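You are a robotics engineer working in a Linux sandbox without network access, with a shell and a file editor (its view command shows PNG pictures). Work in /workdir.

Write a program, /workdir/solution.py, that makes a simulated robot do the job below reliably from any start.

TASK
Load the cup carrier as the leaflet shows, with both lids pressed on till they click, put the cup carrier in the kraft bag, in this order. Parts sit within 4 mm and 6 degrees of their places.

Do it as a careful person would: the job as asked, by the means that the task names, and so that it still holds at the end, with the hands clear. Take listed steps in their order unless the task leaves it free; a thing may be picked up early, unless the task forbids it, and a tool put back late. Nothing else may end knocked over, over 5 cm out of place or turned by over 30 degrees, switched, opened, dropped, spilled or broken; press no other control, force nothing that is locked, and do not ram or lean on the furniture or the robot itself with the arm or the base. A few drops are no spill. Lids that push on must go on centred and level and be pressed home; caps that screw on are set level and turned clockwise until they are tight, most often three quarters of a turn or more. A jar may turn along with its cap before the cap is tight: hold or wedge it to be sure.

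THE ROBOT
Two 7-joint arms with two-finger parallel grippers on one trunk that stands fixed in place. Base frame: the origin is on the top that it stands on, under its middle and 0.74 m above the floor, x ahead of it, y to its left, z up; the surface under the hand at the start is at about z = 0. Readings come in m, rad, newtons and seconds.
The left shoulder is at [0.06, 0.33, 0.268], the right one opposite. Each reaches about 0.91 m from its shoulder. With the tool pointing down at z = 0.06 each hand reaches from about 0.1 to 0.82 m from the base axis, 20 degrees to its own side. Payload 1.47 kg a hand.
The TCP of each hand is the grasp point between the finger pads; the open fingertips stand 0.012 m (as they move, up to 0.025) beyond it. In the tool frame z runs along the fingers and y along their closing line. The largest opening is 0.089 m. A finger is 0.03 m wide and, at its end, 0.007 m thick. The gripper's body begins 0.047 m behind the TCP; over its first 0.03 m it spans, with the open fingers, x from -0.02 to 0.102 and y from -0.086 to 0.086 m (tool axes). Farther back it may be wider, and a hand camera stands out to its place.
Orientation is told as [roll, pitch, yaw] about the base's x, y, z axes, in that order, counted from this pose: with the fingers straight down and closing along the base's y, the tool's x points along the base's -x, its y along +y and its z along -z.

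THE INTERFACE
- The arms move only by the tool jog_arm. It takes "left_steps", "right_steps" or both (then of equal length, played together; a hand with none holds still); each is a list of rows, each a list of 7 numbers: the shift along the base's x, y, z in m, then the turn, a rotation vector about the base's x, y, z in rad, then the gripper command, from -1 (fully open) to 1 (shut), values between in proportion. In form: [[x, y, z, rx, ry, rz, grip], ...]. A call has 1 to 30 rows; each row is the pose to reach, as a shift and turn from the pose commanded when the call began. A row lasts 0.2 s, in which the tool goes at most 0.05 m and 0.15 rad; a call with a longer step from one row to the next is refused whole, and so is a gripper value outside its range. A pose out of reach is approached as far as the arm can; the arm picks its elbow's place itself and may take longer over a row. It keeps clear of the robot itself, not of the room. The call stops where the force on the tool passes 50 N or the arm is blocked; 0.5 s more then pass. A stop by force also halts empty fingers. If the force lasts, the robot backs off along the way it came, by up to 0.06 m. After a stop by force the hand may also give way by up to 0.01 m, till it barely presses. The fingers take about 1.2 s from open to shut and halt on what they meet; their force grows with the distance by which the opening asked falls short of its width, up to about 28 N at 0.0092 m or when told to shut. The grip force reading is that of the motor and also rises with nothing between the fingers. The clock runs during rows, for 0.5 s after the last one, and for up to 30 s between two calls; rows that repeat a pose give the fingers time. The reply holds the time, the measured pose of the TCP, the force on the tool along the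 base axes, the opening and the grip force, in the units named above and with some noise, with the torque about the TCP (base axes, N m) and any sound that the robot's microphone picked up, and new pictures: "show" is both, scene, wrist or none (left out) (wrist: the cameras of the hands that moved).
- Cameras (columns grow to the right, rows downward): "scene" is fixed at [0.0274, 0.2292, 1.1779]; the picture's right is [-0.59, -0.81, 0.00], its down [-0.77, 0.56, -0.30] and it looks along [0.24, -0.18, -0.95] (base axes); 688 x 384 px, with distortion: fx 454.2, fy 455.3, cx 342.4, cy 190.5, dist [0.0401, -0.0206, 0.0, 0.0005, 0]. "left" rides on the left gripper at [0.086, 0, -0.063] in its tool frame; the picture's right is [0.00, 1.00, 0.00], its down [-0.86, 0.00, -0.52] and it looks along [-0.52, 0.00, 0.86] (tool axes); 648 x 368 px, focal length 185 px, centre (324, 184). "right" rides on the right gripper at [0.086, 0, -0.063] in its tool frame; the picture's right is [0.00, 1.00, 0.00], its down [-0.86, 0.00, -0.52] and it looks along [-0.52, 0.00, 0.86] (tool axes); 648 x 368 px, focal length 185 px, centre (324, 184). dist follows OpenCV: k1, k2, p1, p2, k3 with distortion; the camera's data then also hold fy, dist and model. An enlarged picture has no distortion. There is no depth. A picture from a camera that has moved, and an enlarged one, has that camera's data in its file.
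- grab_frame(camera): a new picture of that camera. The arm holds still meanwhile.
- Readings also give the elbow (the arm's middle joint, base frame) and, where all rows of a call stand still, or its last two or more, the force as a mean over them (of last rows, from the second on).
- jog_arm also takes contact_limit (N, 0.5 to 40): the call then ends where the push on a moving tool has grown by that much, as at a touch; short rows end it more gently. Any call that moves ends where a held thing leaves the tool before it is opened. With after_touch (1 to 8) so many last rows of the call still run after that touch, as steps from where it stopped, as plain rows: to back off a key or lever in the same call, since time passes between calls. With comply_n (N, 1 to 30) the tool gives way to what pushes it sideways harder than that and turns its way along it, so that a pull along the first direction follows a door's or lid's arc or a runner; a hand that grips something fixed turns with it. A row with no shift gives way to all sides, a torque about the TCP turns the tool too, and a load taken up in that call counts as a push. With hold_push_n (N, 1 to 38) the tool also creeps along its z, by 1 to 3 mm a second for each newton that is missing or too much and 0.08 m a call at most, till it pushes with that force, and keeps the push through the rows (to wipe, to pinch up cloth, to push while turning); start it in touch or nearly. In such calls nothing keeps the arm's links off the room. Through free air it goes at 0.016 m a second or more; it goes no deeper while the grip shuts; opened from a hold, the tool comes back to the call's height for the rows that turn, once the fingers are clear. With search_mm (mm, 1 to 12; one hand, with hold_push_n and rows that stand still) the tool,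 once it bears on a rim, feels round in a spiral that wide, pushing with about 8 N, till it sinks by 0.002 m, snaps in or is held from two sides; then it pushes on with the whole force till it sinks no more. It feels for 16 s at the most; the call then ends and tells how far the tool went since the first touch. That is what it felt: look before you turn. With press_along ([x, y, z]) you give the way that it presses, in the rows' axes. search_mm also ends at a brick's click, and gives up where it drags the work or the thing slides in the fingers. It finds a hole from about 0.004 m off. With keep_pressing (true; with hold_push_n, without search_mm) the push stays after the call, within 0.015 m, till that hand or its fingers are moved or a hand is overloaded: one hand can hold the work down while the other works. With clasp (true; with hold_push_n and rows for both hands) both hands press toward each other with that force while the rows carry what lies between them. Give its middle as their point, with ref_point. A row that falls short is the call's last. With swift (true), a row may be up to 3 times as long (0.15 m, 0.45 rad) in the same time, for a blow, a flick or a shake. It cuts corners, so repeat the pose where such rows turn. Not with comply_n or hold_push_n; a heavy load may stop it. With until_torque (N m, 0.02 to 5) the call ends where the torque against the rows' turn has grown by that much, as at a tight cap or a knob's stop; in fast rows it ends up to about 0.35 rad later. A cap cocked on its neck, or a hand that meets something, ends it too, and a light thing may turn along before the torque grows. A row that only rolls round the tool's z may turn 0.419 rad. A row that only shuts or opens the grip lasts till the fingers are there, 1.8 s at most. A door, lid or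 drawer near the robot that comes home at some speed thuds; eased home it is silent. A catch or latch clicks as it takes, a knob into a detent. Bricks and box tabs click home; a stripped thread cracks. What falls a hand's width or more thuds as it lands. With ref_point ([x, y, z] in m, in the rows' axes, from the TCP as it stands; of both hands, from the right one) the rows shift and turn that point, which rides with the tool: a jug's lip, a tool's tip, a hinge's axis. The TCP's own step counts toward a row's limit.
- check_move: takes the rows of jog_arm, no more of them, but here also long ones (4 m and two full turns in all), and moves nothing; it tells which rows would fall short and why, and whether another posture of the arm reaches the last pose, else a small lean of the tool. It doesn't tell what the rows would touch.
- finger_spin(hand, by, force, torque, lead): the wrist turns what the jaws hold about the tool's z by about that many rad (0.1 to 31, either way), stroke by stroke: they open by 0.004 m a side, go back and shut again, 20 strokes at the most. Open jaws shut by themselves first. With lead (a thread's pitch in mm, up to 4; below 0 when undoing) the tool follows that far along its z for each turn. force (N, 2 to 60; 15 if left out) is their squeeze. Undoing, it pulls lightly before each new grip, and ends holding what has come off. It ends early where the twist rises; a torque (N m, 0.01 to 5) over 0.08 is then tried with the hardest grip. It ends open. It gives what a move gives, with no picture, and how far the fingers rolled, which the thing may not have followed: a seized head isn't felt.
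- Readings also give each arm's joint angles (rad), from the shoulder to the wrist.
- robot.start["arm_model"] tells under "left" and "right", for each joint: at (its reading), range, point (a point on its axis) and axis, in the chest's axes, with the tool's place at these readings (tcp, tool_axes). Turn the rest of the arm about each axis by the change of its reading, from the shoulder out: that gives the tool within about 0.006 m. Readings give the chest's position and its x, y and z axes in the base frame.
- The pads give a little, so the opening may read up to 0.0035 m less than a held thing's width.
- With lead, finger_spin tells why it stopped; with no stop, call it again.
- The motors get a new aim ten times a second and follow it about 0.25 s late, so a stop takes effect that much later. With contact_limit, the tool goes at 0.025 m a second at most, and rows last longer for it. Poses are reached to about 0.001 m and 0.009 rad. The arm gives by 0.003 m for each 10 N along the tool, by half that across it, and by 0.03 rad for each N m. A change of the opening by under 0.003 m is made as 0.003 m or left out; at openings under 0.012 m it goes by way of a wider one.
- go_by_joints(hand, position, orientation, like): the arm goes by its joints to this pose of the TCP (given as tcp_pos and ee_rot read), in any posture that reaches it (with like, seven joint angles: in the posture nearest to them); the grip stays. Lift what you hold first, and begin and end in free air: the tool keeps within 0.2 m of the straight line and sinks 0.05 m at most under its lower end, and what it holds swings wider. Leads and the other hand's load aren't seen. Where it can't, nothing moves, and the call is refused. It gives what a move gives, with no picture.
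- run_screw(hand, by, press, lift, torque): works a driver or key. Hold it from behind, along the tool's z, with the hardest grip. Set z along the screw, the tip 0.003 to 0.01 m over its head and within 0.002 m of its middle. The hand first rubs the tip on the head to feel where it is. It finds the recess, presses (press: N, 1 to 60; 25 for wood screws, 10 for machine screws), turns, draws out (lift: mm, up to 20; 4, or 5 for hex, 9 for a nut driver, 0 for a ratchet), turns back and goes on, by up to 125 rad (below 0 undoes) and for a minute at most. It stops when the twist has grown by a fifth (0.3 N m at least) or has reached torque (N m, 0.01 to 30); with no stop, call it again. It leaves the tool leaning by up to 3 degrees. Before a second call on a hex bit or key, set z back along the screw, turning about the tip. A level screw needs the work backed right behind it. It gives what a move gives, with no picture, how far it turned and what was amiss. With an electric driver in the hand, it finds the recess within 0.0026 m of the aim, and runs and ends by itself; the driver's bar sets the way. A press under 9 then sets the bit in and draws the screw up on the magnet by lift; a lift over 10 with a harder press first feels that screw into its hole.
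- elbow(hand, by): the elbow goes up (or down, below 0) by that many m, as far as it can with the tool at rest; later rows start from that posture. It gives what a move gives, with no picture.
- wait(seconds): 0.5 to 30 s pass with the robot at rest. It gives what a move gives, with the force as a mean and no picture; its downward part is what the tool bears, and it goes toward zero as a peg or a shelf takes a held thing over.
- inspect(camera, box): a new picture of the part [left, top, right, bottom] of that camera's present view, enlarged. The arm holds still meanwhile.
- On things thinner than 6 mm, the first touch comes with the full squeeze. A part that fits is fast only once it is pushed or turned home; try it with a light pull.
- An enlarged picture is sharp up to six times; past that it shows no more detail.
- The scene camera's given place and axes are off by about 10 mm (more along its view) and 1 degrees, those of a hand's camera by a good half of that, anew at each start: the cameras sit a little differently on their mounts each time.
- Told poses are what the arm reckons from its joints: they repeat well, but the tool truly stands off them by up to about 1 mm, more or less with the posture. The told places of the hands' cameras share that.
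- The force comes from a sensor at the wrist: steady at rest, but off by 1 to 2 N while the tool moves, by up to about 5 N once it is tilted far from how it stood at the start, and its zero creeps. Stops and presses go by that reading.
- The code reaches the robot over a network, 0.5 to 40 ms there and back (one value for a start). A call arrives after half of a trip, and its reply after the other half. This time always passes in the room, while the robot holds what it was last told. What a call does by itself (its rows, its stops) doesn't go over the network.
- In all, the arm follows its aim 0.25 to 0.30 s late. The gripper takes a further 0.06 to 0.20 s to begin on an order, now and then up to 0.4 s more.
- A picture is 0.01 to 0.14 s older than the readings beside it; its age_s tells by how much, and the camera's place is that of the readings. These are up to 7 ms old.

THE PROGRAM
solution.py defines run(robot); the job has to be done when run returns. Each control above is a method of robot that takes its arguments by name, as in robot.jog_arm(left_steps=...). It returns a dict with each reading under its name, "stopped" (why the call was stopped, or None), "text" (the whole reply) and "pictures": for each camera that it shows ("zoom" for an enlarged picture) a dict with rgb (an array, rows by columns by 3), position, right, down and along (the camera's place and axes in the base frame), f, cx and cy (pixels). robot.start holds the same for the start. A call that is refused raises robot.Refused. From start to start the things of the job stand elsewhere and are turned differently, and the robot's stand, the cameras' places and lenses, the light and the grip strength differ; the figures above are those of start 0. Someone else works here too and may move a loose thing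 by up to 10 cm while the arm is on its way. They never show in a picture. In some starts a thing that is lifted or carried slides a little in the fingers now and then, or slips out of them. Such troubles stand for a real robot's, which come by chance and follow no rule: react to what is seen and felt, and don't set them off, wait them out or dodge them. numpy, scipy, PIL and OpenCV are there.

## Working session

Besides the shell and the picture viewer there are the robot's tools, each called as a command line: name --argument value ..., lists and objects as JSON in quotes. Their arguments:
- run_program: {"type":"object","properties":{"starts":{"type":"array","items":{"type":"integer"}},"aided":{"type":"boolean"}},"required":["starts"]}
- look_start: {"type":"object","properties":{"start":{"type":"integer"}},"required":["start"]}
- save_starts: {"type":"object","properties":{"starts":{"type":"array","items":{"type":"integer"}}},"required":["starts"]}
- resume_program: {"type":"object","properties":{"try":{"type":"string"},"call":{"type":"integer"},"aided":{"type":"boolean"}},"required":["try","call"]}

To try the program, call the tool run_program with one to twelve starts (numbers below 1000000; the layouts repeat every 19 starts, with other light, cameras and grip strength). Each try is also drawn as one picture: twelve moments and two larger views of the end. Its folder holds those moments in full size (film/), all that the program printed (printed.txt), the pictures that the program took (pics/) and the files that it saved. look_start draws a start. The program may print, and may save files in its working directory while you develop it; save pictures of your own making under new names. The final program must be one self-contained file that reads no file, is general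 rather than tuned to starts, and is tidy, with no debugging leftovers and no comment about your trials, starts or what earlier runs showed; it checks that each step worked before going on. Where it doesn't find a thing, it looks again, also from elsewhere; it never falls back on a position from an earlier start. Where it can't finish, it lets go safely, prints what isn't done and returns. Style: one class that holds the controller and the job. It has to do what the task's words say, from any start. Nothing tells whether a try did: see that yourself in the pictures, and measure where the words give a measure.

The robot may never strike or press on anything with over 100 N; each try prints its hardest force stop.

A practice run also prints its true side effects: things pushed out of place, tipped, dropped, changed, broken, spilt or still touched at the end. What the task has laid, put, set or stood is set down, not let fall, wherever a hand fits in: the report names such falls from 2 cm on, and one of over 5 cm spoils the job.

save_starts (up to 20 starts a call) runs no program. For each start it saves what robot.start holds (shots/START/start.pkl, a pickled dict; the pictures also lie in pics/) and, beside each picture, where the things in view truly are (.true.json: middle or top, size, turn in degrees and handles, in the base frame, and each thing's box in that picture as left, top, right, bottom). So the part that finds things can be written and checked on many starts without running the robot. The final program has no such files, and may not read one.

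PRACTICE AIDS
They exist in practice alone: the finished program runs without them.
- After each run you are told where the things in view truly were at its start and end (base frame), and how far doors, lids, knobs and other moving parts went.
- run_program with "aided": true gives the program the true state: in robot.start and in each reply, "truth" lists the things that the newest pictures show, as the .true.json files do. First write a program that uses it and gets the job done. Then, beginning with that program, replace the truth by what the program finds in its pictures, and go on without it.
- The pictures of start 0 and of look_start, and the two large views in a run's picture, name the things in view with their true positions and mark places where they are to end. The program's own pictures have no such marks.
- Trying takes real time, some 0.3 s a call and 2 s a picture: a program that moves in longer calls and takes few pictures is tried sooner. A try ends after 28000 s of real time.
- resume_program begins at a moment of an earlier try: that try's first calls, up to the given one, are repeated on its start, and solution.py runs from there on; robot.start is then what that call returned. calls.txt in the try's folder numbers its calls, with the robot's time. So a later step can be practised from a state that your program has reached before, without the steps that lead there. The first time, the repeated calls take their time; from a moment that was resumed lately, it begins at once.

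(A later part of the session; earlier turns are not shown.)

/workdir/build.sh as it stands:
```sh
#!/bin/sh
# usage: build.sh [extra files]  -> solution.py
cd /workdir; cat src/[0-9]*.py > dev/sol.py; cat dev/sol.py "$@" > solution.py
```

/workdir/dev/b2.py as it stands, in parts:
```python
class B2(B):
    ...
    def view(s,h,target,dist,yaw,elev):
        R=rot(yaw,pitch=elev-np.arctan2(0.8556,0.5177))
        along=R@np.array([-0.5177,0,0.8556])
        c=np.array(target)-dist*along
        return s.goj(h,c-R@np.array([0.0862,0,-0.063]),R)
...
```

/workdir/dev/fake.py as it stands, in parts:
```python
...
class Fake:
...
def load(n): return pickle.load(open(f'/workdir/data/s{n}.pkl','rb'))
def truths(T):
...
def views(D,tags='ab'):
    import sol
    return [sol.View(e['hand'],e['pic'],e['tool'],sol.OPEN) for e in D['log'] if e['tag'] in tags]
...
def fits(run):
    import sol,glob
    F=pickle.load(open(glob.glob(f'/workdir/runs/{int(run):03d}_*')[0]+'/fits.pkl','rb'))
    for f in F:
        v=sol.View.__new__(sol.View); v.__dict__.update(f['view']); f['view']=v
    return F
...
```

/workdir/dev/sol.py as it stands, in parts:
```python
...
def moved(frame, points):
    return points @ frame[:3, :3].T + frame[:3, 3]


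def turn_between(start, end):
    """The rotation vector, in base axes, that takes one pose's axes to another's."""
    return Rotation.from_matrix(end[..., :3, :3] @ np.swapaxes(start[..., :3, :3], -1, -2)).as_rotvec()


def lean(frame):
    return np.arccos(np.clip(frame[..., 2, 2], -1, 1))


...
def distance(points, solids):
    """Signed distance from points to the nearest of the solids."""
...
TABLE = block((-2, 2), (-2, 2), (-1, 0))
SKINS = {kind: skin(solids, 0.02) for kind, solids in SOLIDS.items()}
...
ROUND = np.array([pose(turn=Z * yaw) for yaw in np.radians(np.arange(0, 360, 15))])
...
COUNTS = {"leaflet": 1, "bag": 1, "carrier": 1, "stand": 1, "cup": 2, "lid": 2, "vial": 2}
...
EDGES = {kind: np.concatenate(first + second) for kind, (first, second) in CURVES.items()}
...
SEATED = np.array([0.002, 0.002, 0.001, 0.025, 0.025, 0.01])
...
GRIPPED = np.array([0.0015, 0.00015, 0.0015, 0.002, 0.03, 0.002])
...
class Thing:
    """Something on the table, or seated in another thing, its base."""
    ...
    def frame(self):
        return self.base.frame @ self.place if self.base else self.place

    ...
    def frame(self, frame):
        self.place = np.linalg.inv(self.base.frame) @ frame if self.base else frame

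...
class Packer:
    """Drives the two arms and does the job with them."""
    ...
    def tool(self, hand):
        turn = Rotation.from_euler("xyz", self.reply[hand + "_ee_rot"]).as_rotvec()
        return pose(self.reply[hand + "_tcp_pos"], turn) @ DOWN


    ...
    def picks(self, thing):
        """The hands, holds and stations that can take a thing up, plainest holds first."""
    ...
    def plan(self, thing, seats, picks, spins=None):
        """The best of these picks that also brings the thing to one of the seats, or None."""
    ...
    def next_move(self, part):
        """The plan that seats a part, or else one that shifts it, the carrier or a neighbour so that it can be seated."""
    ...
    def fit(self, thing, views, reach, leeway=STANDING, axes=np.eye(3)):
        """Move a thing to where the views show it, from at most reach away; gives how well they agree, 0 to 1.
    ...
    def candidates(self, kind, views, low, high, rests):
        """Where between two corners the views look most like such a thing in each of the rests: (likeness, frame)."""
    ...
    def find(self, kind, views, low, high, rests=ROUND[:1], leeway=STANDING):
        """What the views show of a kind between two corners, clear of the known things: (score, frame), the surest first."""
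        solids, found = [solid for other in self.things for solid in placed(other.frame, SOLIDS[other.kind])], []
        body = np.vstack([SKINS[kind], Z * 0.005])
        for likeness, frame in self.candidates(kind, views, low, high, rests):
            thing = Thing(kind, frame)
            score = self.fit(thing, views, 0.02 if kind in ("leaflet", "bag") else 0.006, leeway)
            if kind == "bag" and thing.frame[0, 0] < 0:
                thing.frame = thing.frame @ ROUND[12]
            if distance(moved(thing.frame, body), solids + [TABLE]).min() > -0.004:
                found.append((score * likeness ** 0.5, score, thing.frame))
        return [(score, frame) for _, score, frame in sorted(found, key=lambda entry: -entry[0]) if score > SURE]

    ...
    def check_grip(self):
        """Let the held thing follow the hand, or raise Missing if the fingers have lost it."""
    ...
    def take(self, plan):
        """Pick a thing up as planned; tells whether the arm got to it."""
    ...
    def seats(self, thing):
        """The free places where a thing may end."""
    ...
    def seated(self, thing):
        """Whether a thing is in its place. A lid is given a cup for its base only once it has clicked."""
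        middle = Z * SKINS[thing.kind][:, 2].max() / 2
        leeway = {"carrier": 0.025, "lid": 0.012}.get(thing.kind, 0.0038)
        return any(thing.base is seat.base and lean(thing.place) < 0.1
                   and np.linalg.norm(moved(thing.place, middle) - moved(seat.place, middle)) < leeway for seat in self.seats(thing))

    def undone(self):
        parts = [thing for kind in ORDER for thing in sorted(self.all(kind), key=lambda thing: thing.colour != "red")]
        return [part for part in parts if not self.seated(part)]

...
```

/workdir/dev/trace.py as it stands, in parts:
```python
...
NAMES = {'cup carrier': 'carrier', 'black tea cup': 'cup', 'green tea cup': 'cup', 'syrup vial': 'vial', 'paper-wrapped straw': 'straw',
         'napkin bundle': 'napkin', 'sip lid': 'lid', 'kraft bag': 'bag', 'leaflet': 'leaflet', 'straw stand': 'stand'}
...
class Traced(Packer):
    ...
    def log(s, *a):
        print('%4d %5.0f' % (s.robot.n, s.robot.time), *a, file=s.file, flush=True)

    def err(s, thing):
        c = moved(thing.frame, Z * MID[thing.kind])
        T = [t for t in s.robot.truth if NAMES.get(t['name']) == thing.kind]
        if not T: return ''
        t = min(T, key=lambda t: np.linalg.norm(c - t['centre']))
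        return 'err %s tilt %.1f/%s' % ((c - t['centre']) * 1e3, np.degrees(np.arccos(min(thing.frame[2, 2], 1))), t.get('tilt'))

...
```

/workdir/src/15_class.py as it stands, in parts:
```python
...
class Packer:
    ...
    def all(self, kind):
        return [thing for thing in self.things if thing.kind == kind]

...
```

```bash
cd /workdir && cat dev/trace.py dev/fake.py dev/pl.py dev/d1.py dev/par.sh dev/tr.sh dev/show.py dev/errs.py
```

```text
# ---- development trace
import pickle, time, traceback, sys
np.set_printoptions(precision=1, suppress=True, linewidth=200)
NAMES = {'cup carrier': 'carrier', 'black tea cup': 'cup', 'green tea cup': 'cup', 'syrup vial': 'vial', 'paper-wrapped straw': 'straw',
         'napkin bundle': 'napkin', 'sip lid': 'lid', 'kraft bag': 'bag', 'leaflet': 'leaflet', 'straw stand': 'stand'}
MID = dict(carrier=0.0885, cup=0.0575, vial=0.035, straw=0.075, napkin=0.045, lid=0.01, bag=0.075, leaflet=0.133, stand=0.02)


class Spy:
    def __init__(s, robot, log):
        s.r, s.log, s.truth, s.start, s.Refused, s.n, s.time = robot, log, [], robot.start, robot.Refused, 0, 0

    def __getattr__(s, name):
        def f(**kw):
            s.n += 1
            try: r = getattr(s.r, name)(**kw)
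            except s.Refused as e:
                s.log('  REFUSED', name, str(e)[:200]); raise
            s.time = r.get('time', s.time)
            if r.get('truth') is not None and r.get('pictures'): s.truth = r['truth']
            heard = [l for l in r['text'].split('\n') if l.startswith('heard')]
            if r['stopped'] or heard or 'hold_push_n' in kw:
                h = 'left' if 'left_steps' in kw or kw.get('hand') == 'left' else 'right'
                s.log('  ', name, str(r['stopped'])[:110], heard, np.array(r.get(h + '_tcp_pos', 0)) * 1e3, r.get(h + '_contact_force'), r.get(h + '_grip_width'))
            return r
        return f


class Traced(Packer):
    def __init__(s, robot):
        s.file = open('trace.txt', 'w'); s.fits = []; s.snaps = []; s.depth = 0; s.quiet = False
        super().__init__(Spy(robot, s.log))

    def log(s, *a):
        print('%4d %5.0f' % (s.robot.n, s.robot.time), *a, file=s.file, flush=True)

    def err(s, thing):
        c = moved(thing.frame, Z * MID[thing.kind])
        T = [t for t in s.robot.truth if NAMES.get(t['name']) == thing.kind]
        if not T: return ''
        t = min(T, key=lambda t: np.linalg.norm(c - t['centre']))
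        return 'err %s tilt %.1f/%s' % ((c - t['centre']) * 1e3, np.degrees(np.arccos(min(thing.frame[2, 2], 1))), t.get('tilt'))

    def fit(s, thing, views, reach, leeway=STANDING, axes=np.eye(3)):
        before = thing.frame
        state = [(t.kind, t.frame, t is thing) for t in s.things]
        q = super().fit(thing, views, reach, leeway, axes)
        if len(views) == 1 and not s.quiet:
            zoom = views[0].focal > 190
            n = sum(len(e) for _, e in s.sightings(thing, views))
            if zoom or n > 0.3 * len(EDGES[thing.kind]):
                d = (moved(thing.frame, Z * MID[thing.kind]) - moved(before, Z * MID[thing.kind])) @ axes * 1e3
                if zoom or q < 0.36:
                    s.log('   fit#%d' % len(s.fits), 'HELD' if leeway is GRIPPED else 'zoom' if zoom else 'wide', thing.kind, 'q %.2f n %d' % (q, n), 'd', d, np.degrees(turn_between(before, thing.frame) @ axes), s.err(thing))
                s.fits.append(dict(kind=thing.kind, before=before, after=thing.frame, view=views[0], reach=reach, leeway=leeway, axes=axes, q=q, state=state,
                                   mounts={h: m.copy() for h, m in s.mounts.items()}, truth=s.robot.truth, call=s.robot.n))
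        return q

    def survey(s):
        super().survey()
        s.log('survey', [(t.kind, t.colour, (t.frame[:3, 3] * 1e3).round().tolist()) for t in s.things])

    def take(s, thing, plan):
        s.log('TAKE', thing.kind, plan.hand, 'tilt %.0f' % np.degrees(np.arcsin(plan.way.tool[:3, 2] @ np.cross(plan.way.tool[:3, 1], Z))), 'margins %.2f %.2f' % (plan.pick.margin, plan.place.margin), thing.frame[:3, 3] * 1e3)
        super().take(thing, plan)

    def put(s, place, base, seat):
        thing = s.held.thing
        s.log('PUT', thing.kind, base and base.kind, 'width %.4f' % s.held.width)
        super().put(place, base, seat)
        s.log('  done' if not s.held else '  NOT IN', thing.place[:3, 3] * 1e3)

    def snap(s, tag, **extra):
        index = {id(t): i for i, t in enumerate(s.things)}
        held = s.held and {**vars(s.held), 'thing': index[id(s.held.thing)]}
        s.snaps.append(dict(tag=tag, call=s.robot.n, things=[(t.kind, t.place, index.get(id(t.base)), t.colour) for t in s.things], held=held,
                            reply={k: v for k, v in s.reply.items() if k != 'pictures'}, mounts={h: m.copy() for h, m in s.mounts.items()},
                            opening=dict(s.opening), working=s.working, truth=s.robot.truth, start={k: v for k, v in s.robot.start.items() if k != 'pictures'}, **extra))
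        s.log('  snap#%d' % (len(s.snaps) - 1), tag)

    def travel(s, hand, goal):
        r = super().travel(hand, goal)
        if not r: s.snap('travel failed', hand=hand, goal=goal)
        return r

    def glide(s, hand, target, *a, **k):
        r = super().glide(hand, target, *a, **k)
        if not r and not s.reply['stopped'] and np.linalg.norm(s.tool(hand)[:3, 3] - target[:3, 3]) > 0.0045:
            s.log('  SHORT', (s.tool(hand)[:3, 3] - target[:3, 3]) * 1e3, s.reply['text'][:300].replace('\n', ' | ')); s.snap('short', hand=hand, target=target)
        return r

    def deliver(s, thing):
        try: super().deliver(thing)
        except Unfinished as e:
            s.log('SKIP', thing.kind, e); print('skip', thing.kind, e)
            raise
            if not thing.base or thing.base.kind == 'stand': s.things.remove(thing)

    def find_again(s, thing):
        before = thing.frame
        s.log('FIND AGAIN', thing.kind); print('find again', thing.kind, s.robot.n)
        r = super().find_again(thing)
        s.log('  found', r, (thing.frame[:3, 3] - before[:3, 3]) * 1e3, [(t['centre'], t.get('tilt')) for t in s.robot.truth if NAMES.get(t['name']) == thing.kind]); return r


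def run(robot):
    c = Traced(robot)
    try: c.work()
    except Exception:
        traceback.print_exc(file=c.file); traceback.print_exc(limit=-2, file=sys.stdout)
    finally:
        for f in c.fits:
            if not isinstance(f['view'], dict): f['view'] = vars(f['view'])
        pickle.dump(c.fits, open('fits.pkl', 'wb')); pickle.dump(c.snaps, open('snaps.pkl', 'wb')); c.file.close()
import pickle,sys,json,numpy as np
sys.path.insert(0,'/workdir/dev')
np.set_printoptions(precision=3,suppress=True,linewidth=200)
class Fake:
    class Refused(Exception): pass
    def __init__(s,n): s.start=pickle.load(open(f'/workdir/shots/{n}/start.pkl','rb'))
def load(n): return pickle.load(open(f'/workdir/data/s{n}.pkl','rb'))
def truths(T):
    import sol
    K={'cup carrier':'carrier','black tea cup':'cup','green tea cup':'cup','syrup vial':'vial','paper-wrapped straw':'straw','napkin bundle':'napkin','sip lid':'lid','kraft bag':'bag','leaflet':'leaflet','straw stand':'stand'}
    out=[]
    for t in T:
        if t['name'] not in K: continue
        k=K[t['name']]
        if k=='bag':
            c=np.array(t['corners']); d=c[2]-c[1]; f=sol.pose((*c.mean(0)[:2],0),sol.Z*np.arctan2(d[1],d[0]))
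        else: f=sol.pose((*t['centre'][:2],t['foot_top_z'][0]),sol.Z*np.radians(t['yaw']))
        if not any(o.kind==k and np.linalg.norm(o.frame[:2,3]-f[:2,3])<0.02 for o in out):
            out.append(sol.Thing(k,f,colour={'black':'red','green':'green'}.get(t['name'][:5])))
    return out
def views(D,tags='ab'):
    import sol
    return [sol.View(e['hand'],e['pic'],e['tool'],sol.OPEN) for e in D['log'] if e['tag'] in tags]
def overlay(c,view,things,box=None,scale=1,gam=0.7,reach=0.002):
    import sol,cv2
    im=(255*(view.rgb[:,:,::-1]/255.)**gam).astype(np.uint8); o=np.zeros(2)
    if box is not None: o=np.array(box[:2]); im=im[box[1]:box[3],box[0]:box[2]]
    im=cv2.resize(im,None,fx=scale,fy=scale,interpolation=cv2.INTER_CUBIC)
    for t in things:
        for v,e in c.sightings(t,[view]):
            e=sol.turned(t.frame,e); px,_=c.project(v,e['point']); m,con,ef=c.match(v,e,reach)
            for p,mm,cc,f in zip(px,m,con,ef):
                ok=cc>0.15 and abs(mm)<max(0.8,0.0008*np.linalg.norm(f))
                cv2.circle(im,tuple(np.rint(((p-o+0.5)*scale-0.5)*16).astype(int)),20,(0,255,0) if ok else (255,0,255),-1,cv2.LINE_AA,4)
    return im
def sheet(ims,n,out='/tmp/o.png'):
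    import cv2
    H=max(i.shape[0] for i in ims);W=max(i.shape[1] for i in ims)
    l=[cv2.copyMakeBorder(i,0,H-i.shape[0],0,W-i.shape[1],cv2.BORDER_CONSTANT) for i in ims]
    while len(l)%n: l.append(np.zeros_like(l[0]))
    cv2.imwrite(out,np.vstack([np.hstack(l[i:i+n]) for i in range(0,len(l),n)]))
def fits(run):
    import sol,glob
    F=pickle.load(open(glob.glob(f'/workdir/runs/{int(run):03d}_*')[0]+'/fits.pkl','rb'))
    for f in F:
        v=sol.View.__new__(sol.View); v.__dict__.update(f['view']); f['view']=v
    return F
def restore(f,c=None,key='before'):
    import sol
    c=c or sol.Packer(Fake(0)); c.mounts=f['mounts']; c.things=[sol.Thing(k,fr) for k,fr,me in f['state'] if not me]
    t=sol.Thing(f['kind'],f[key]); c.things.append(t); return c,t

def snap(run,start,i):
    import sol
    from types import SimpleNamespace
    S=pickle.load(open(f'/workdir/runs/{int(run):03d}_start{start}/snaps.pkl','rb'))[i]
    r=Fake(0); r.start=S['start']; c=sol.Packer(r)
    c.things=[sol.Thing(k,p,None,col) for k,p,b,col in S['things']]
    for t,(k,p,b,col) in zip(c.things,S['things']): t.base=None if b is None else c.things[b]
    c.reply,c.mounts,c.opening,c.working=S['reply'],S['mounts'],S['opening'],S['working']
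    if S['held']: c.held=SimpleNamespace(**{**S['held'],'thing':c.things[S['held']['thing']]})
    if 'views' in S:
        V=[]
        for d in S['views']:
            v=sol.View.__new__(sol.View); v.__dict__.update(d); V.append(v)
        S['views']=V
    return c,S
import sys,time; sys.path.insert(0,'dev')
from fake import *; from sol import *
def show(k,p):
    tilt=np.arcsin((p.way.tool[:3,2]@np.cross(p.way.tool[:3,1],Z)))
    return k[:3]+' %s%+.0f %.1f/%.1f'%(p.hand[0],np.degrees(tilt),p.pick.margin,p.place.margin)
for n in map(int,sys.argv[1:]):
    t=time.time(); c=Packer(Fake(n)); c.things=truths(load(n)['truth'])
    of=lambda k:sorted(c.all(k),key=lambda x:x.colour!='red')
    car=of('carrier')[0]; o=[]
    for k in('vial','napkin','cup','lid','straw','carrier'):
        seats=[(u,pose(Z*0.115)) for u in of('cup')] if k=='lid' else [(of('bag')[0],pose((0.015,0,0.003),Z*np.pi/2))] if k=='carrier' else [(car,pose(s)) for s in SEATS[k]]
        for i,x in enumerate(of(k)):
            S=seats[:1] if k=='cup' else seats
            p=c.plan(x,[b.frame@q for b,q in S],c.picks(x))
            if not p or p.place.margin<0.08:
                pk=list(c.picks(x))
                if not pk: o.append('NOPICK')
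                else:
                    f,sh=c.plan_carrier_shift(x,S,pk)
                    if sh:
                        o.append('SHIFT %s %s %d'%(show('',sh),f[:2,3],np.degrees(np.arctan2(f[1,0],f[0,0])))); car.place=f; c.working=sh.hand
                        p=c.plan(x,[b.frame@q for b,q in S],c.picks(x))
                    else: o.append('NOSHIFT')
            if p: c.working=p.hand
            o.append(show(k,p) if p else k+' NONE')
            x.base,x.place=seats.pop(p.number if p else 0)
    print(n,' | '.join(o),round(time.time()-t),flush=True)
import sys,time; sys.path.insert(0,'dev')
from fake import *; from sol import *
cv2.setNumThreads(1)
for n in map(int,sys.argv[1:]):
    c=Packer(Fake(n)); D=load(n); V=views(D); T=truths(D['truth']); c.mounts=pickle.load(open(f'data/m{n}.pkl','rb')); o=[]
    for k,cnt in COUNTS.items():
        F=c.candidates(k,V,np.array([-0.15,-0.75]),np.array([0.8 if k=='leaflet' else 0.62,0.85]),6); good=[];bad=[0]
        for f in F:
            th=Thing(k,f); q=c.fit(th,V,0.02 if k in('leaflet','bag') else 0.006)
            e=min(np.linalg.norm(th.frame[:2,3]-u.frame[:2,3]) for u in T if u.kind==k)
            (good if e<0.012 else bad).append(q)
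        o.append('%s %s/%.2f'%(k[:3],','.join('%.2f'%g for g in good),max(bad)))
    print(n,' | '.join(o),flush=True)
#!/bin/sh
export OMP_NUM_THREADS=1 OPENBLAS_NUM_THREADS=1
cd /workdir; python3 $1 0 1 2 3 4 5 6 7 8 9 > /tmp/a.txt 2>&1 &  python3 $1 10 11 12 13 14 15 16 17 18 > /tmp/b.txt 2>&1; wait; cat /tmp/a.txt /tmp/b.txt
#!/bin/sh
# tr.sh RUN START FROM TO
awk -v a=$3 -v b=$4 '$1>=a && $1<=b' /workdir/runs/$(printf %03d $1)_start$2/trace.txt | sed 's/the force on the tool changed by as much as was asked[^[]*/TOUCH /; s/; the commanded pose is now the measured one//; s/jog_arm stopped in/stop/' | cut -c1-190
import sys; sys.path.insert(0,'dev')
from fake import *
F=fits(sys.argv[1]); ims=[]
import cv2
for i in map(int,sys.argv[2:]):
    c,t=restore(F[i],key='after'); v=F[i]['view']; im=overlay(c,v,[t],scale=min(1,648/max(v.size))); cv2.putText(im,'#%d %s %.2f f%d'%(i,t.kind,F[i]['q'],v.focal),(4,14),0,0.5,(0,255,255),1); ims.append(im)
sheet(ims,3)
import sys,glob,pickle; sys.path.insert(0,'dev')
from fake import *; from sol import *
NAMES = {'cup carrier': 'carrier', 'black tea cup': 'cup', 'green tea cup': 'cup', 'syrup vial': 'vial', 'paper-wrapped straw': 'straw','napkin bundle': 'napkin', 'sip lid': 'lid'}
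MID = dict(carrier=0.0885, cup=0.0575, vial=0.035, straw=0.075, napkin=0.045, lid=0.01)
np.set_printoptions(precision=1)
for r in sys.argv[1:]:
  for d in sorted(glob.glob('runs/%03d_*'%int(r))):
    F=pickle.load(open(d+'/fits.pkl','rb')); o=[]
    for h in SIDE:
        E=[]
        for f in F:
            v=f['view']
            if v['hand']==h and v['focal']>190 and f['leeway'][2]>0.0009 and f['q']>0.55 and f['kind'] in('cup','lid','vial','straw') and f['truth']:
                c=moved(f['after'],Z*MID[f['kind']]); e=min((c-t['centre'] for t in f['truth'] if NAMES.get(t['name'])==f['kind']),key=np.linalg.norm)
                E.append(e@v['tool'][:3,:3]*1e3)
        o.append('%s n%2d %s'%(h[0],len(E),np.median(E,0) if E else ''))
    print(d,o)
```

```bash
cd /workdir && python3 - <<'EOF'
import re
s=open('dev/trace.py').read()
a=s.index('    def take(s, thing, plan):')
s=s[:a]+'''    def take(s, plan):
        thing = plan.thing
        s.log('TAKE', thing.kind, plan.hand, 'lean %.0f' % np.degrees(np.arccos(-plan.pick.tool[2, 2])), 'margins %.2f %.2f' % (plan.pick.margin, plan.place.margin), thing.frame[:3, 3] * 1e3, '->', plan.seat.base and plan.seat.base.kind)
        r = super().take(plan)
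        if not r: s.log('  NOT TAKEN', s.reply[plan.hand + '_grip_width']); print('not taken', thing.kind, s.robot.n)
        return r

    def put(s, plan):
        thing = plan.thing
        s.log('PUT', thing.kind, plan.seat.base and plan.seat.base.kind, 'width %.4f' % s.way.gripped)
        r = super().put(plan)
        s.log('  done' if r else '  NOT IN', thing.place[:3, 3] * 1e3, 'lean %.1f' % np.degrees(lean(thing.place)))
        if not r: print('not in', thing.kind, s.robot.n)
        elif not s.seated(thing): print('shifted' if not plan.seat.base else 'NOT SEATED', thing.kind, s.robot.n)
        return r

    def measure_grasp(s, view):
        s.check_grip()
        thing = s.held; before = thing.frame; s.quiet = True; n = len(s.fits)
        state = [(t.kind, t.frame, t is thing) for t in s.things]
        super().measure_grasp(view)
        s.quiet = False
        axes = view.tool[:3, :3]; after = thing.frame
        q = Packer.fit(s, thing, [s.zoomed], 0.002, GRIPPED, axes); thing.frame = after
        d = (moved(after, s.way.point) - moved(before, s.way.point)) @ axes * 1e3
        s.log('   fit#%d' % n, 'HELD', thing.kind, 'q %.2f' % q, 'd', d, np.degrees(turn_between(before, after) @ axes), s.err(thing))
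        s.fits.append(dict(kind=thing.kind, before=before, after=after, view=s.zoomed, reach=0.003, leeway=GRIPPED, axes=axes, q=q, state=state, gripped=s.way.gripped,
                           mounts={h: m.copy() for h, m in s.mounts.items()}, truth=s.robot.truth, call=s.robot.n))

    def close_up(s, *a, **k):
        s.zoomed = super().close_up(*a, **k); return s.zoomed

    def snap(s, tag, **extra):
        index = {id(t): i for i, t in enumerate(s.things)}
        way = s.held and {k: v for k, v in vars(s.way).items() if k != 'origin'}
        s.snaps.append(dict(tag=tag, call=s.robot.n, things=[(t.kind, t.place, index.get(id(t.base)), t.colour) for t in s.things], held=index.get(id(s.held)), way=way,
                            reply={k: v for k, v in s.reply.items() if k != 'pictures'}, mounts={h: m.copy() for h, m in s.mounts.items()},
                            opening=dict(s.opening), working=s.working, truth=s.robot.truth, start={k: v for k, v in s.robot.start.items() if k != 'pictures'},
                            ground=s.ground and s.ground.points, failures=list(s.failures), hover=s.hover, **extra))
        s.log('  snap#%d' % (len(s.snaps) - 1), tag)

    def travel(s, hand, goal):
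        r = super().travel(hand, goal)
        if not r: s.snap('travel failed', hand=hand, goal=goal)
        return r

    def advance(s, part):
        s.snap('advance ' + part.kind, part=s.things.index(part))
        try: super().advance(part)
        except Missing as m:
            s.log('  MISSING', [t.kind for t in m.args]); raise

    def glide(s, hand, target, *a, **k):
        r = super().glide(hand, target, *a, **k)
        if not r and not s.reply['stopped'] and np.linalg.norm(s.tool(hand)[:3, 3] - target[:3, 3]) > 0.0045:
            s.log('  SHORT', (s.tool(hand)[:3, 3] - target[:3, 3]) * 1e3, s.reply['text'][:300].replace('\\n', ' | ')); s.snap('short', hand=hand, target=target)
        return r

    def search(s, thing, views, spot, radius):
        s.snap('search ' + thing.kind, thing=s.things.index(thing), views=[{k: v for k, v in vars(v).items() if k != 'features'} for v in views], spot=spot, radius=radius)
        t = time.process_time(); r = super().search(thing, views, spot, radius)
        s.log('  search %.2f' % r[0], r[1] is not None and (r[1][:3, 3] * 1e3, '%.0f' % np.degrees(lean(r[1]))), '%.0fs' % (time.process_time() - t)); return r

    def find_again(s, thing):
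        before = thing.frame
        s.log('FIND AGAIN', thing.kind); print('find again', thing.kind, s.robot.n)
        r = super().find_again(thing)
        s.log('  found', r, (thing.frame[:3, 3] - before[:3, 3]) * 1e3, s.err(thing), [(t['centre'], t.get('tilt')) for t in s.robot.truth if NAMES.get(t['name']) == thing.kind]); return r


def finish(c, job):
    try: job()
    except Exception:
        traceback.print_exc(file=c.file); traceback.print_exc(limit=-2, file=sys.stdout)
    finally:
        for f in c.fits:
            if not isinstance(f['view'], dict): f['view'] = vars(f['view'])
        pickle.dump(c.fits, open('fits.pkl', 'wb')); pickle.dump(c.snaps, open('snaps.pkl', 'wb')); c.file.close()


def run(robot):
    c = Traced(robot); finish(c, c.work)
'''
open('dev/trace.py','w').write(s)
s=open('dev/fake.py').read()
s=s.replace("""    if S['held']: c.held=SimpleNamespace(**{**S['held'],'thing':c.things[S['held']['thing']]})
""","""    if S['held'] is not None: c.held=c.things[S['held']]; c.way=SimpleNamespace(**S['way'])
    if S['ground'] is not None: c.ground=sol.Delaunay(S['ground'])
    c.failures,c.hover=S['failures'],S['hover']
""")
open('dev/fake.py','w').write(s)
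EOF
cat > dev/pl.py <<'EOF'
import sys,time; sys.path.insert(0,'dev')
from fake import *; from sol import *
def show(p):
    return p.thing.kind[:3]+' %s%.0f %.1f/%.1f'%(p.hand[0],np.degrees(np.arccos(-p.pick.tool[2,2])),p.pick.margin,p.place.margin)
for n in map(int,sys.argv[1:]):
    t=time.time(); c=Packer(Fake(n)); c.things=truths(load(n)['truth']); o=[]
    c.ground = Delaunay(np.vstack([moved(thing.frame, SKINS[thing.kind])[:, :2] for thing in c.things if thing.kind != "leaflet"]))
    for _ in range(16):
        if not c.undone(): break
        x=c.undone()[0]; p=c.next_move(x)
        if not p: o.append(x.kind+' NONE'); break
        c.working=p.hand; p.thing.base=p.seat.base; p.thing.frame=p.place.tool@np.linalg.inv(p.way.tool)
        o.append(show(p) if p.seat.base else 'SHIFT %s %s'%(show(p),p.thing.frame[:2,3]))
    print(n,' | '.join(o),round(time.time()-t),flush=True)
EOF
cat > dev/d1.py <<'EOF'
import sys,time; sys.path.insert(0,'dev')
from fake import *; from sol import *
import sol
cv2.setNumThreads(1); sol.SURE=0.1
for n in map(int,sys.argv[1:]):
    t=time.time(); c=Packer(Fake(n)); D=load(n); V=views(D); T=truths(D['truth']); c.mounts=pickle.load(open(f'data/m{n}.pkl','rb')); o=[]
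    for k,cnt in COUNTS.items():
        F=c.find(k,V,np.array([-0.15,-0.75]),np.array([0.8 if k=='leaflet' else 0.62,0.85])); r=[]
        for q,f in F[:cnt+1]:
            e=min(np.linalg.norm(f[:2,3]-u.frame[:2,3]) for u in T if u.kind==k)
            r.append(('%.2f' if e<0.012 else '(%.2f)')%q)
        c.things+=[Thing(k,f) for q,f in F[:cnt]]
        o.append('%s %s'%(k[:3],','.join(r)))
    print(n,' | '.join(o),round(time.time()-t),flush=True)
EOF
./build.sh dev/trace.py; time dev/par.sh dev/pl.py; time dev/par.sh dev/d1.py
```

```text
0 via l17 1.0/1.0 | via r34 1.0/0.9 | nap r34 0.5/0.4 | cup l0 1.0/0.9 | cup r0 1.0/0.9 | lid r0 1.0/0.8 | lid r9 1.0/0.8 | str l0 1.0/1.0 | str l0 1.0/1.0 | car r9 1.0/0.9 13
1 via r17 1.0/1.0 | via r0 1.0/0.3 | nap r34 0.5/0.4 | cup r0 1.0/0.9 | cup r9 1.0/0.3 | lid l9 1.0/0.8 | lid l0 1.0/0.8 | str l0 1.0/1.0 | str r0 1.0/0.7 | car r0 0.9/1.0 19
2 via l9 1.0/0.5 | via l26 1.0/0.8 | SHIFT car l0 1.0/1.0 [0.38 0.2 ] | nap l34 0.5/0.4 | cup l0 1.0/0.9 | cup l9 0.8/1.0 | lid r26 0.7/0.7 | lid r26 0.7/0.7 | str l26 1.0/0.9 | str l26 1.0/0.9 | car l0 1.0/1.0 20
/workdir/dev/pl.py:4: RuntimeWarning: invalid value encountered in arccos
  return p.thing.kind[:3]+' %s%.0f %.1f/%.1f'%(p.hand[0],np.degrees(np.arccos(-p.pick.tool[2,2])),p.pick.margin,p.place.margin)
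3 via l26 1.0/0.9 | SHIFT car rnan 1.0/1.0 [0.4  0.14] | via l17 1.0/1.0 | nap l34 0.6/0.4 | cup l0 1.0/0.9 | cup l0 1.0/0.9 | lid r34 0.5/0.7 | lid l0 1.0/0.8 | str l0 1.0/1.0 | str lnan 1.0/1.0 | car l0 1.0/1.0 17
4 via r17 1.0/1.0 | via l17 1.0/1.0 | nap r34 0.5/0.4 | SHIFT car r0 1.0/1.0 [0.24 0.1 ] | cup l0 0.6/0.8 | cup lnan 1.0/0.6 | lid l0 1.0/0.8 | lid r0 0.7/0.8 | str r17 1.0/1.0 | str r0 0.8/1.0 | car r0 1.0/1.0 26
5 via l17 1.0/1.0 | via l26 0.9/0.9 | nap l34 0.5/0.4 | cup l0 1.0/0.9 | cup r26 0.8/1.0 | lid r0 1.0/0.8 | lid r0 1.0/0.8 | str r0 1.0/1.0 | str r0 1.0/1.0 | car r9 1.0/1.0 12
6 via r17 0.9/1.0 | SHIFT car r0 1.0/1.0 [0.28 0.02] | via l17 1.0/1.0 | napkin NONE 31
7 via l17 1.0/1.0 | SHIFT car l0 1.0/1.0 [0.32 0.06] | via l26 0.8/0.9 | nap l34 0.6/0.4 | cup l0 1.0/0.9 | cup l9 1.0/1.0 | lid r9 0.7/0.8 | lid l34 1.0/0.7 | str l0 1.0/1.0 | str l0 1.0/1.0 | car l0 1.0/1.0 20
8 via l17 1.0/1.0 | via r17 1.0/1.0 | nap l34 0.5/0.4 | cup r26 1.0/0.9 | cup r0 1.0/0.9 | lid r0 1.0/0.8 | lid r0 1.0/0.6 | str r0 1.0/1.0 | str r0 1.0/1.0 | car r0 1.0/0.9 16
9 via l17 1.0/1.0 | via l17 1.0/1.0 | nap l34 0.6/0.4 | cup l17 1.0/1.0 | cup l0 0.9/0.9 | lid l0 0.7/0.8 | lid r26 0.9/0.7 | str r0 1.0/1.0 | str r0 1.0/1.0 | car r9 1.0/1.0 14
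/workdir/dev/pl.py:4: RuntimeWarning: invalid value encountered in arccos
  return p.thing.kind[:3]+' %s%.0f %.1f/%.1f'%(p.hand[0],np.degrees(np.arccos(-p.pick.tool[2,2])),p.pick.margin,p.place.margin)
10 SHIFT str r0 1.0/1.0 [ 0.38 -0.12] | via r34 0.3/0.9 | via lnan 0.2/0.3 | nap l34 0.3/0.4 | cup l0 1.0/0.9 | cup l0 1.0/0.9 | lid lnan 1.0/0.8 | lid l0 1.0/0.8 | str r0 1.0/1.0 | str r26 1.0/0.7 | car r0 0.6/0.6 38
11 via l17 1.0/1.0 | via l34 1.0/0.7 | nap l34 0.6/0.4 | cup r0 1.0/0.9 | cup l0 1.0/0.9 | lid lnan 0.6/0.7 | lid lnan 0.9/0.8 | str l0 1.0/1.0 | str l17 1.0/1.0 | car l0 1.0/1.0 12
12 via l17 1.0/1.0 | SHIFT car l9 1.0/1.0 [ 0.36 -0.2 ] | via l17 1.0/1.0 | nap r34 0.5/0.4 | cup r0 1.0/0.9 | cup r9 0.7/1.0 | lid lnan 0.5/0.8 | lid r17 0.8/0.8 | str r0 1.0/1.0 | str l0 1.0/1.0 | car r0 1.0/1.0 27
13 via l26 1.0/0.8 | SHIFT car l0 1.0/1.0 [0.3  0.06] | via l17 1.0/1.0 | napkin NONE 23
14 via l17 1.0/0.9 | via r17 1.0/1.0 | nap r34 0.5/0.4 | cup l0 1.0/0.9 | cup l0 1.0/0.4 | lid lnan 0.8/0.8 | lid r17 0.6/0.5 | str l0 1.0/1.0 | str r0 1.0/1.0 | car r9 0.8/0.9 13
15 via r17 1.0/1.0 | via l9 1.0/0.7 | nap r34 0.6/0.4 | cup r0 1.0/0.9 | cup l0 0.9/0.9 | lid l0 1.0/0.8 | lid l34 0.0/0.7 | str l0 1.0/1.0 | str l0 1.0/1.0 | car l0 1.0/1.0 11
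16 via l17 1.0/1.0 | via r26 0.7/0.8 | SHIFT car r0 1.0/1.0 [0.34 0.16] | nap l34 0.6/0.4 | cup r9 1.0/1.0 | cup l0 1.0/0.9 | lid r17 0.5/0.8 | lid l17 1.0/0.8 | str lnan 1.0/1.0 | str l9 0.9/1.0 | car l0 1.0/1.0 16
17 via l17 1.0/1.0 | via l34 0.7/0.9 | nap l34 0.5/0.4 | SHIFT car r17 0.1/0.5 [ 0.26 -0.16] | cup r0 1.0/0.9 | cup r9 1.0/0.4 | lid r17 0.3/0.8 | lid l0 1.0/0.8 | str l0 1.0/1.0 | str l9 1.0/0.8 | car r0 0.9/1.0 30
18 via r17 0.9/1.0 | via r17 1.0/1.0 | nap r34 0.6/0.2 | cup l0 0.8/0.9 | cup l0 1.0/0.9 | lid l0 1.0/0.8 | lid r9 1.0/0.8 | str r0 1.0/1.0 | str r9 1.0/1.0 | car r9 1.0/1.0 14
0 lea  | bag 0.72,(0.41) | car 0.70,(0.31) | sta 0.75,(0.14) | cup 0.69,0.62,(0.11) | lid 0.58,0.47,(0.14) | via 0.68,0.66,(0.16) 8
1 lea  | bag 0.51,(0.50) | car 0.52,(0.23) | sta 0.54,(0.17) | cup 0.63,0.51,(0.11) | lid 0.49,0.43,(0.17) | via 0.58,0.59,(0.15) 7
2 lea  | bag 0.66,(0.11) | car 0.70,(0.38) | sta 0.71,(0.15) | cup 0.69,0.67,(0.11) | lid 0.56,0.60,(0.14) | via 0.67,0.65,(0.17) 7
3 lea  | bag 0.67 | car 0.66,(0.32) | sta 0.75,(0.12) | cup 0.64,0.58 | lid 0.57,0.51,(0.14) | via 0.72,0.70,(0.13) 7
4 lea  | bag 0.67,(0.17) | car 0.66,(0.10) | sta 0.62 | cup 0.70,0.70,(0.11) | lid 0.61,0.56,(0.19) | via 0.77,0.72,(0.16) 6
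5 lea  | bag 0.77,(0.37) | car 0.67,(0.31) | sta 0.66,(0.15) | cup 0.59,0.56,(0.11) | lid 0.54,0.53,(0.13) | via 0.63,0.57,(0.16) 8
6 lea  | bag 0.63,(0.49) | car 0.67,(0.15) | sta 0.63,(0.23) | cup 0.63,0.59,(0.11) | lid 0.53,0.42,(0.13) | via 0.58,0.58,(0.15) 8
7 lea  | bag 0.73,(0.21) | car 0.72,(0.17) | sta 0.72,(0.23) | cup 0.72,0.72,(0.12) | lid 0.61,0.60,(0.15) | via 0.74,0.72,(0.18) 7
8 lea  | bag 0.79,(0.55) | car 0.73,(0.12) | sta 0.65,(0.39) | cup 0.72,0.63,(0.14) | lid 0.57,0.58,(0.16) | via 0.76,0.73,(0.19) 7
9 lea  | bag 0.76,(0.43) | car 0.74,(0.33) | sta 0.64,(0.33) | cup 0.70,0.62,(0.13) | lid 0.52,0.38,(0.17) | via 0.75,0.75,(0.17) 8
10 lea  | bag 0.74,(0.42) | car 0.65,(0.30) | sta 0.64,(0.35) | cup 0.69,0.66,(0.15) | lid 0.55,0.54,(0.17) | via 0.61,0.60,(0.19) 10
11 lea  | bag 0.73,(0.19) | car 0.69,(0.20) | sta 0.73,(0.18) | cup 0.72,0.61,(0.11) | lid 0.59,0.57,(0.15) | via 0.67,0.62,(0.15) 9
12 lea  | bag 0.73,(0.51) | car 0.70,(0.16) | sta 0.77,(0.24) | cup 0.75,0.51,(0.14) | lid 0.56,0.53,(0.17) | via 0.72,0.70,(0.20) 8
13 lea  | bag 0.61,(0.20) | car 0.61,(0.17) | sta 0.74,(0.28) | cup 0.66,0.64,(0.10) | lid 0.61,0.45,(0.16) | via 0.72,0.69,(0.16) 8
14 lea  | bag 0.72,(0.45) | car 0.50,(0.24) | sta 0.64,(0.22) | cup 0.59,0.54,(0.14) | lid 0.53,0.50,(0.11) | via 0.69,0.61,(0.16) 8
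15 lea  | bag 0.68,(0.19) | car 0.68,(0.32) | sta 0.65,(0.16) | cup 0.67,0.67,(0.11) | lid 0.54,0.55,(0.14) | via 0.71,0.69,(0.15) 8
16 lea  | bag 0.67,(0.11) | car 0.75,(0.33) | sta 0.74,(0.15) | cup 0.74,0.70,(0.12) | lid 0.64,0.53,(0.15) | via 0.71,0.66,(0.17) 7
17 lea  | bag 0.73,(0.52) | car 0.69,(0.28) | sta 0.72,(0.19) | cup 0.73,0.71,(0.11) | lid 0.61,0.58,(0.16) | via 0.78,0.63,(0.17) 8
18 lea  | bag 0.65,(0.53) | car 0.68,(0.34) | sta 0.70,(0.22) | cup 0.70,0.63,(0.11) | lid 0.59,0.51,(0.15) | via 0.69,0.65,(0.18) 8
real	3m7.749s
user	6m1.991s
sys	0m7.607s

real	1m15.371s
user	2m25.556s
sys	0m2.897s
```

```bash
cd /workdir && python3 - <<'EOF'
s=open('src/60_find.py').read() 
s=open('src/50_see.py').read()
s=s.replace("""            if distance(moved(thing.frame, body), solids + [TABLE]).min() > -0.004:""","""            if min(distance(moved(thing.frame, body), solids).min(), moved(thing.frame, EDGES[kind]["point"])[:, 2].min()) > -0.004:""")
open('src/50_see.py','w').write(s)
EOF
./build.sh dev/trace.py
cat > /tmp/b.py <<'EOF'
import sys,time; sys.path.insert(0,'dev')
from fake import *; from sol import *
import sol
cv2.setNumThreads(1); sol.SURE=0.1
for n in map(int,sys.argv[1:]):
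    t=time.time(); c=Packer(Fake(n)); D=load(n); V=views(D); T=truths(D['truth']); c.mounts=pickle.load(open(f'data/m{n}.pkl','rb')); o=[]
    for k in ('leaflet','bag'):
        u=[u for u in T if u.kind==k][0]; r=[]
        for l,f in c.candidates(k,V,np.array([-0.15,-0.75]),np.array([0.8 if k=='leaflet' else 0.62,0.85]),ROUND[:1])[:3]:
            th=Thing(k,f); q=c.fit(th,V,0.02)
            r.append('l%.2f q%.2f %s'%(l,q,(1e3*(th.frame[:2,3]-u.frame[:2,3])).round()))
        c.things+=[u]
        o.append('%s %s'%(k[:3],', '.join(r)))
    print(n,' | '.join(o),round(time.time()-t),flush=True)
EOF
dev/par.sh /tmp/b.py
```

```text
0 lea l0.47 q0.63 [-3.  0.], l0.29 q0.13 [-397.  536.], l0.23 q0.08 [-162.  -35.] | bag l0.45 q0.72 [0. 1.], l0.34 q0.41 [-232.  989.], l0.30 q0.00 [339. 566.] 3
1 lea l0.45 q0.47 [-2.  4.], l0.26 q0.12 [-169.  -15.], l0.26 q0.09 [-193.  663.] | bag l0.35 q0.51 [3. 3.], l0.31 q0.50 [-231.  989.], l0.27 q0.00 [273. 426.] 3
2 lea l0.45 q0.51 [-4.  0.], l0.23 q0.14 [-164.  -25.], l0.17 q0.12 [-488. -113.] | bag l0.52 q0.66 [-1. -1.], l0.28 q0.00 [315. 326.], l0.27 q0.00 [291. 512.] 3
3 lea l0.42 q0.47 [-4.  1.], l0.19 q0.11 [-170.    5.], l0.16 q0.08 [-587. -111.] | bag l0.55 q0.67 [ 0. -0.], l0.28 q0.00 [315. 422.], l0.24 q0.09 [ 79. 557.] 3
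4 lea l0.59 q0.47 [ 0. -2.], l0.18 q0.00 [-391. -425.], l0.16 q0.11 [ -57. -439.] | bag l0.35 q0.67 [ 1. -3.], l0.28 q0.61 [-137.  616.], l0.26 q0.00 [  4. 478.] 3
5 lea l0.48 q0.58 [-2.  0.], l0.30 q0.14 [-384.  653.], l0.24 q0.20 [-598.  784.] | bag l0.46 q0.77 [-0.  0.], l0.34 q0.37 [-232.  989.], l0.28 q0.00 [339. 446.] 3
6 lea l0.48 q0.54 [-5. -1.], l0.28 q0.18 [-426.  591.], l0.25 q0.30 [-608.  708.] | bag l0.43 q0.63 [-0.  1.], l0.35 q0.39 [-228.  990.], l0.30 q0.00 [345. 508.] 3
7 lea l0.46 q0.61 [-2. -0.], l0.28 q0.19 [-405.  657.], l0.25 q0.12 [-162.  -24.] | bag l0.54 q0.73 [-1.  1.], l0.32 q0.21 [-231.  997.], l0.27 q0.00 [309. 252.] 3
8 lea l0.48 q0.62 [-2.  1.], l0.25 q0.11 [-363.  634.], l0.24 q0.12 [-103.  633.] | bag l0.45 q0.79 [0. 2.], l0.33 q0.43 [-231.  990.], l0.30 q0.00 [321. 466.] 3
9 lea l0.50 q0.62 [-2.  1.], l0.30 q0.14 [-343.  659.], l0.26 q0.20 [-559.  790.] | bag l0.48 q0.76 [-1.  2.], l0.35 q0.43 [-231.  989.], l0.29 q0.00 [285. 434.] 3
10 lea l0.47 q0.60 [-4.  0.], l0.30 q0.13 [-387.  546.], l0.23 q0.26 [-601.  668.] | bag l0.44 q0.74 [-1.  1.], l0.35 q0.42 [-231.  988.], l0.29 q0.00 [327. 368.] 3
11 lea l0.44 q0.56 [-2.  2.], l0.27 q0.17 [-413.  507.], l0.24 q0.14 [-168.   -4.] | bag l0.56 q0.73 [-1.  1.], l0.32 q0.00 [297. 402.], l0.31 q0.19 [-232.  989.] 3
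12 lea l0.48 q0.61 [-2.  1.], l0.27 q0.10 [-253.  604.], l0.24 q0.14 [-164.  -39.] | bag l0.37 q0.73 [0. 2.], l0.31 q0.00 [291. 486.], l0.30 q0.51 [-230.  991.] 3
13 lea l0.45 q0.58 [-3.  1.], l0.27 q0.18 [-389.  540.], l0.25 q0.20 [-167.  540.] | bag l0.51 q0.61 [0. 0.], l0.32 q0.20 [-230.  988.], l0.27 q0.00 [279. 552.] 3
14 lea l0.48 q0.47 [-4. -1.], l0.28 q0.17 [-343.  674.], l0.25 q0.19 [-555.  805.] | bag l0.46 q0.72 [-0.  0.], l0.35 q0.45 [-228.  989.], l0.28 q0.00 [285. 242.] 3
15 lea l0.44 q0.55 [-4.  1.], l0.27 q0.17 [-462.  591.], l0.25 q0.20 [-220.  591.] | bag l0.52 q0.68 [-0.  0.], l0.32 q0.19 [-233.  983.], l0.32 q0.00 [339. 318.] 3
16 lea l0.45 q0.66 [-3. -1.], l0.23 q0.17 [-166.   -9.], l0.15 q0.09 [-211. -273.] | bag l0.53 q0.67 [-1. -1.], l0.31 q0.00 [315. 326.], l0.27 q0.00 [315. 512.] 3
17 lea l0.55 q0.58 [-2. -0.], l0.27 q0.09 [-193.  480.], l0.24 q0.11 [-42. 478.] | bag l0.40 q0.73 [-1.  1.], l0.32 q0.52 [-230.  990.], l0.29 q0.00 [273. 618.] 3
18 lea l0.45 q0.53 [-3. -1.], l0.27 q0.09 [-232.  467.], l0.24 q0.21 [-572.  598.] | bag l0.38 q0.65 [-0. -1.], l0.32 q0.53 [-231.  989.], l0.28 q0.00 [315. 636.] 3
```

```bash
cd /workdir && cat > /tmp/n.py <<'EOF'
import sys,time; sys.path.insert(0,'dev')
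from fake import *; from sol import *
for n in map(int,sys.argv[1:]):
    c=Packer(Fake(n)); c.things=truths(load(n)['truth']); o=[]
    c.ground = Delaunay(np.vstack([moved(thing.frame, SKINS[thing.kind])[:, :2] for thing in c.things if thing.kind != "leaflet"]))
    for _ in range(16):
        x=c.undone()[0]
        if x.kind=='napkin': break
        p=c.next_move(x)
        c.working=p.hand; p.thing.base=p.seat.base; p.thing.frame=p.place.tool@np.linalg.inv(p.way.tool)
    for t in c.things: print(t.kind,t.frame[:3,3],np.degrees(np.arctan2(t.frame[1,0],t.frame[0,0])).round())
    P=list(c.picks(x))
    for h,w,p in P:
        pl=c.plan(x,c.seats(x),[(h,w,p)])
        print(h,np.degrees(np.arccos(-p.tool[2,2])).round(),round(p.margin,2),pl and pl.place.margin)
    car=c.all('carrier')[0]
    print([(h,round(p.margin,2)) for h,w,p in c.picks(car)])
EOF
python3 /tmp/n.py 6 13
```

```text
carrier [0.28 0.02 0.  ] 45.0
cup [0.285 0.233 0.   ] -123.0
vial [0.289 0.08  0.012] -150.0
cup [0.388 0.15  0.   ] -106.0
vial [0.22  0.011 0.012] 60.0
straw [0.33  0.335 0.005] -90.0
straw [0.28  0.335 0.005] -90.0
napkin [0.205 0.335 0.005] 180.0
lid [0.032 0.184 0.   ] -131.0
lid [0.401 0.264 0.   ] -3.0
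bag [ 0.255 -0.31   0.   ] 0.0
stand [0.255 0.335 0.   ] 180.0
leaflet [0.616 0.104 0.   ] -91.0
[('left', np.float64(1.0)), ('right', np.float64(1.0)), ('left', np.float64(1.0)), ('right', np.float64(1.0)), ('left', np.float64(1.0)), ('right', np.float64(1.0)), ('left', np.float64(1.0)), ('right', np.float64(1.0)), ('left', np.float64(1.0)), ('right', np.float64(1.0)), ('left', np.float64(0.53)), ('right', np.float64(1.0)), ('left', np.float64(1.0)), ('right', np.float64(1.0)), ('left', np.float64(1.0)), ('right', np.float64(1.0)), ('left', np.float64(1.0)), ('right', np.float64(1.0)), ('right', np.float64(1.0)), ('left', np.float64(1.0)), ('right', np.float64(1.0)), ('left', np.float64(1.0)), ('right', np.float64(1.0)), ('left', np.float64(1.0)), ('right', np.float64(1.0)), ('left', np.float64(0.14)), ('right', np.float64(1.0)), ('left', np.float64(1.0)), ('right', np.float64(1.0)), ('left', np.float64(0.56)), ('right', np.float64(1.0)), ('left', np.float64(0.59)), ('right', np.float64(1.0)), ('left', np.float64(0.47)), ('right', np.float64(1.0))]
carrier [0.3  0.06 0.  ] -15.0
cup [0.386 0.186 0.   ] -62.0
vial [0.262 0.107 0.012] 15.0
cup [0.26  0.252 0.   ] -32.0
vial [0.357 0.082 0.012] 150.0
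straw [0.287 0.444 0.005] -69.0
straw [0.241 0.426 0.005] -69.0
napkin [0.17  0.399 0.005] -159.0
lid [0.061 0.158 0.   ] 154.0
lid [0.233 0.561 0.   ] -73.0
bag [ 0.255 -0.21   0.   ] 0.0
leaflet [0.556 0.25  0.   ] -89.0
stand [0.217 0.417 0.   ] -159.0
[('left', np.float64(1.0)), ('right', np.float64(1.0)), ('left', np.float64(1.0)), ('right', np.float64(1.0)), ('left', np.float64(1.0)), ('right', np.float64(1.0)), ('left', np.float64(1.0)), ('right', np.float64(0.88)), ('left', np.float64(1.0)), ('right', np.float64(1.0)), ('left', np.float64(1.0)), ('right', np.float64(1.0)), ('left', np.float64(1.0)), ('right', np.float64(1.0)), ('left', np.float64(1.0)), ('right', np.float64(1.0)), ('left', np.float64(1.0)), ('right', np.float64(1.0)), ('left', np.float64(1.0)), ('right', np.float64(1.0)), ('left', np.float64(1.0)), ('right', np.float64(1.0)), ('left', np.float64(1.0)), ('right', np.float64(1.0)), ('left', np.float64(1.0)), ('right', np.float64(1.0)), ('left', np.float64(1.0)), ('right', np.float64(1.0)), ('left', np.float64(0.95)), ('right', np.float64(0.95)), ('left', np.float64(1.0)), ('right', np.float64(1.0)), ('left', np.float64(1.0)), ('right', np.float64(1.0)), ('left', np.float64(1.0)), ('right', np.float64(1.0))]
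```

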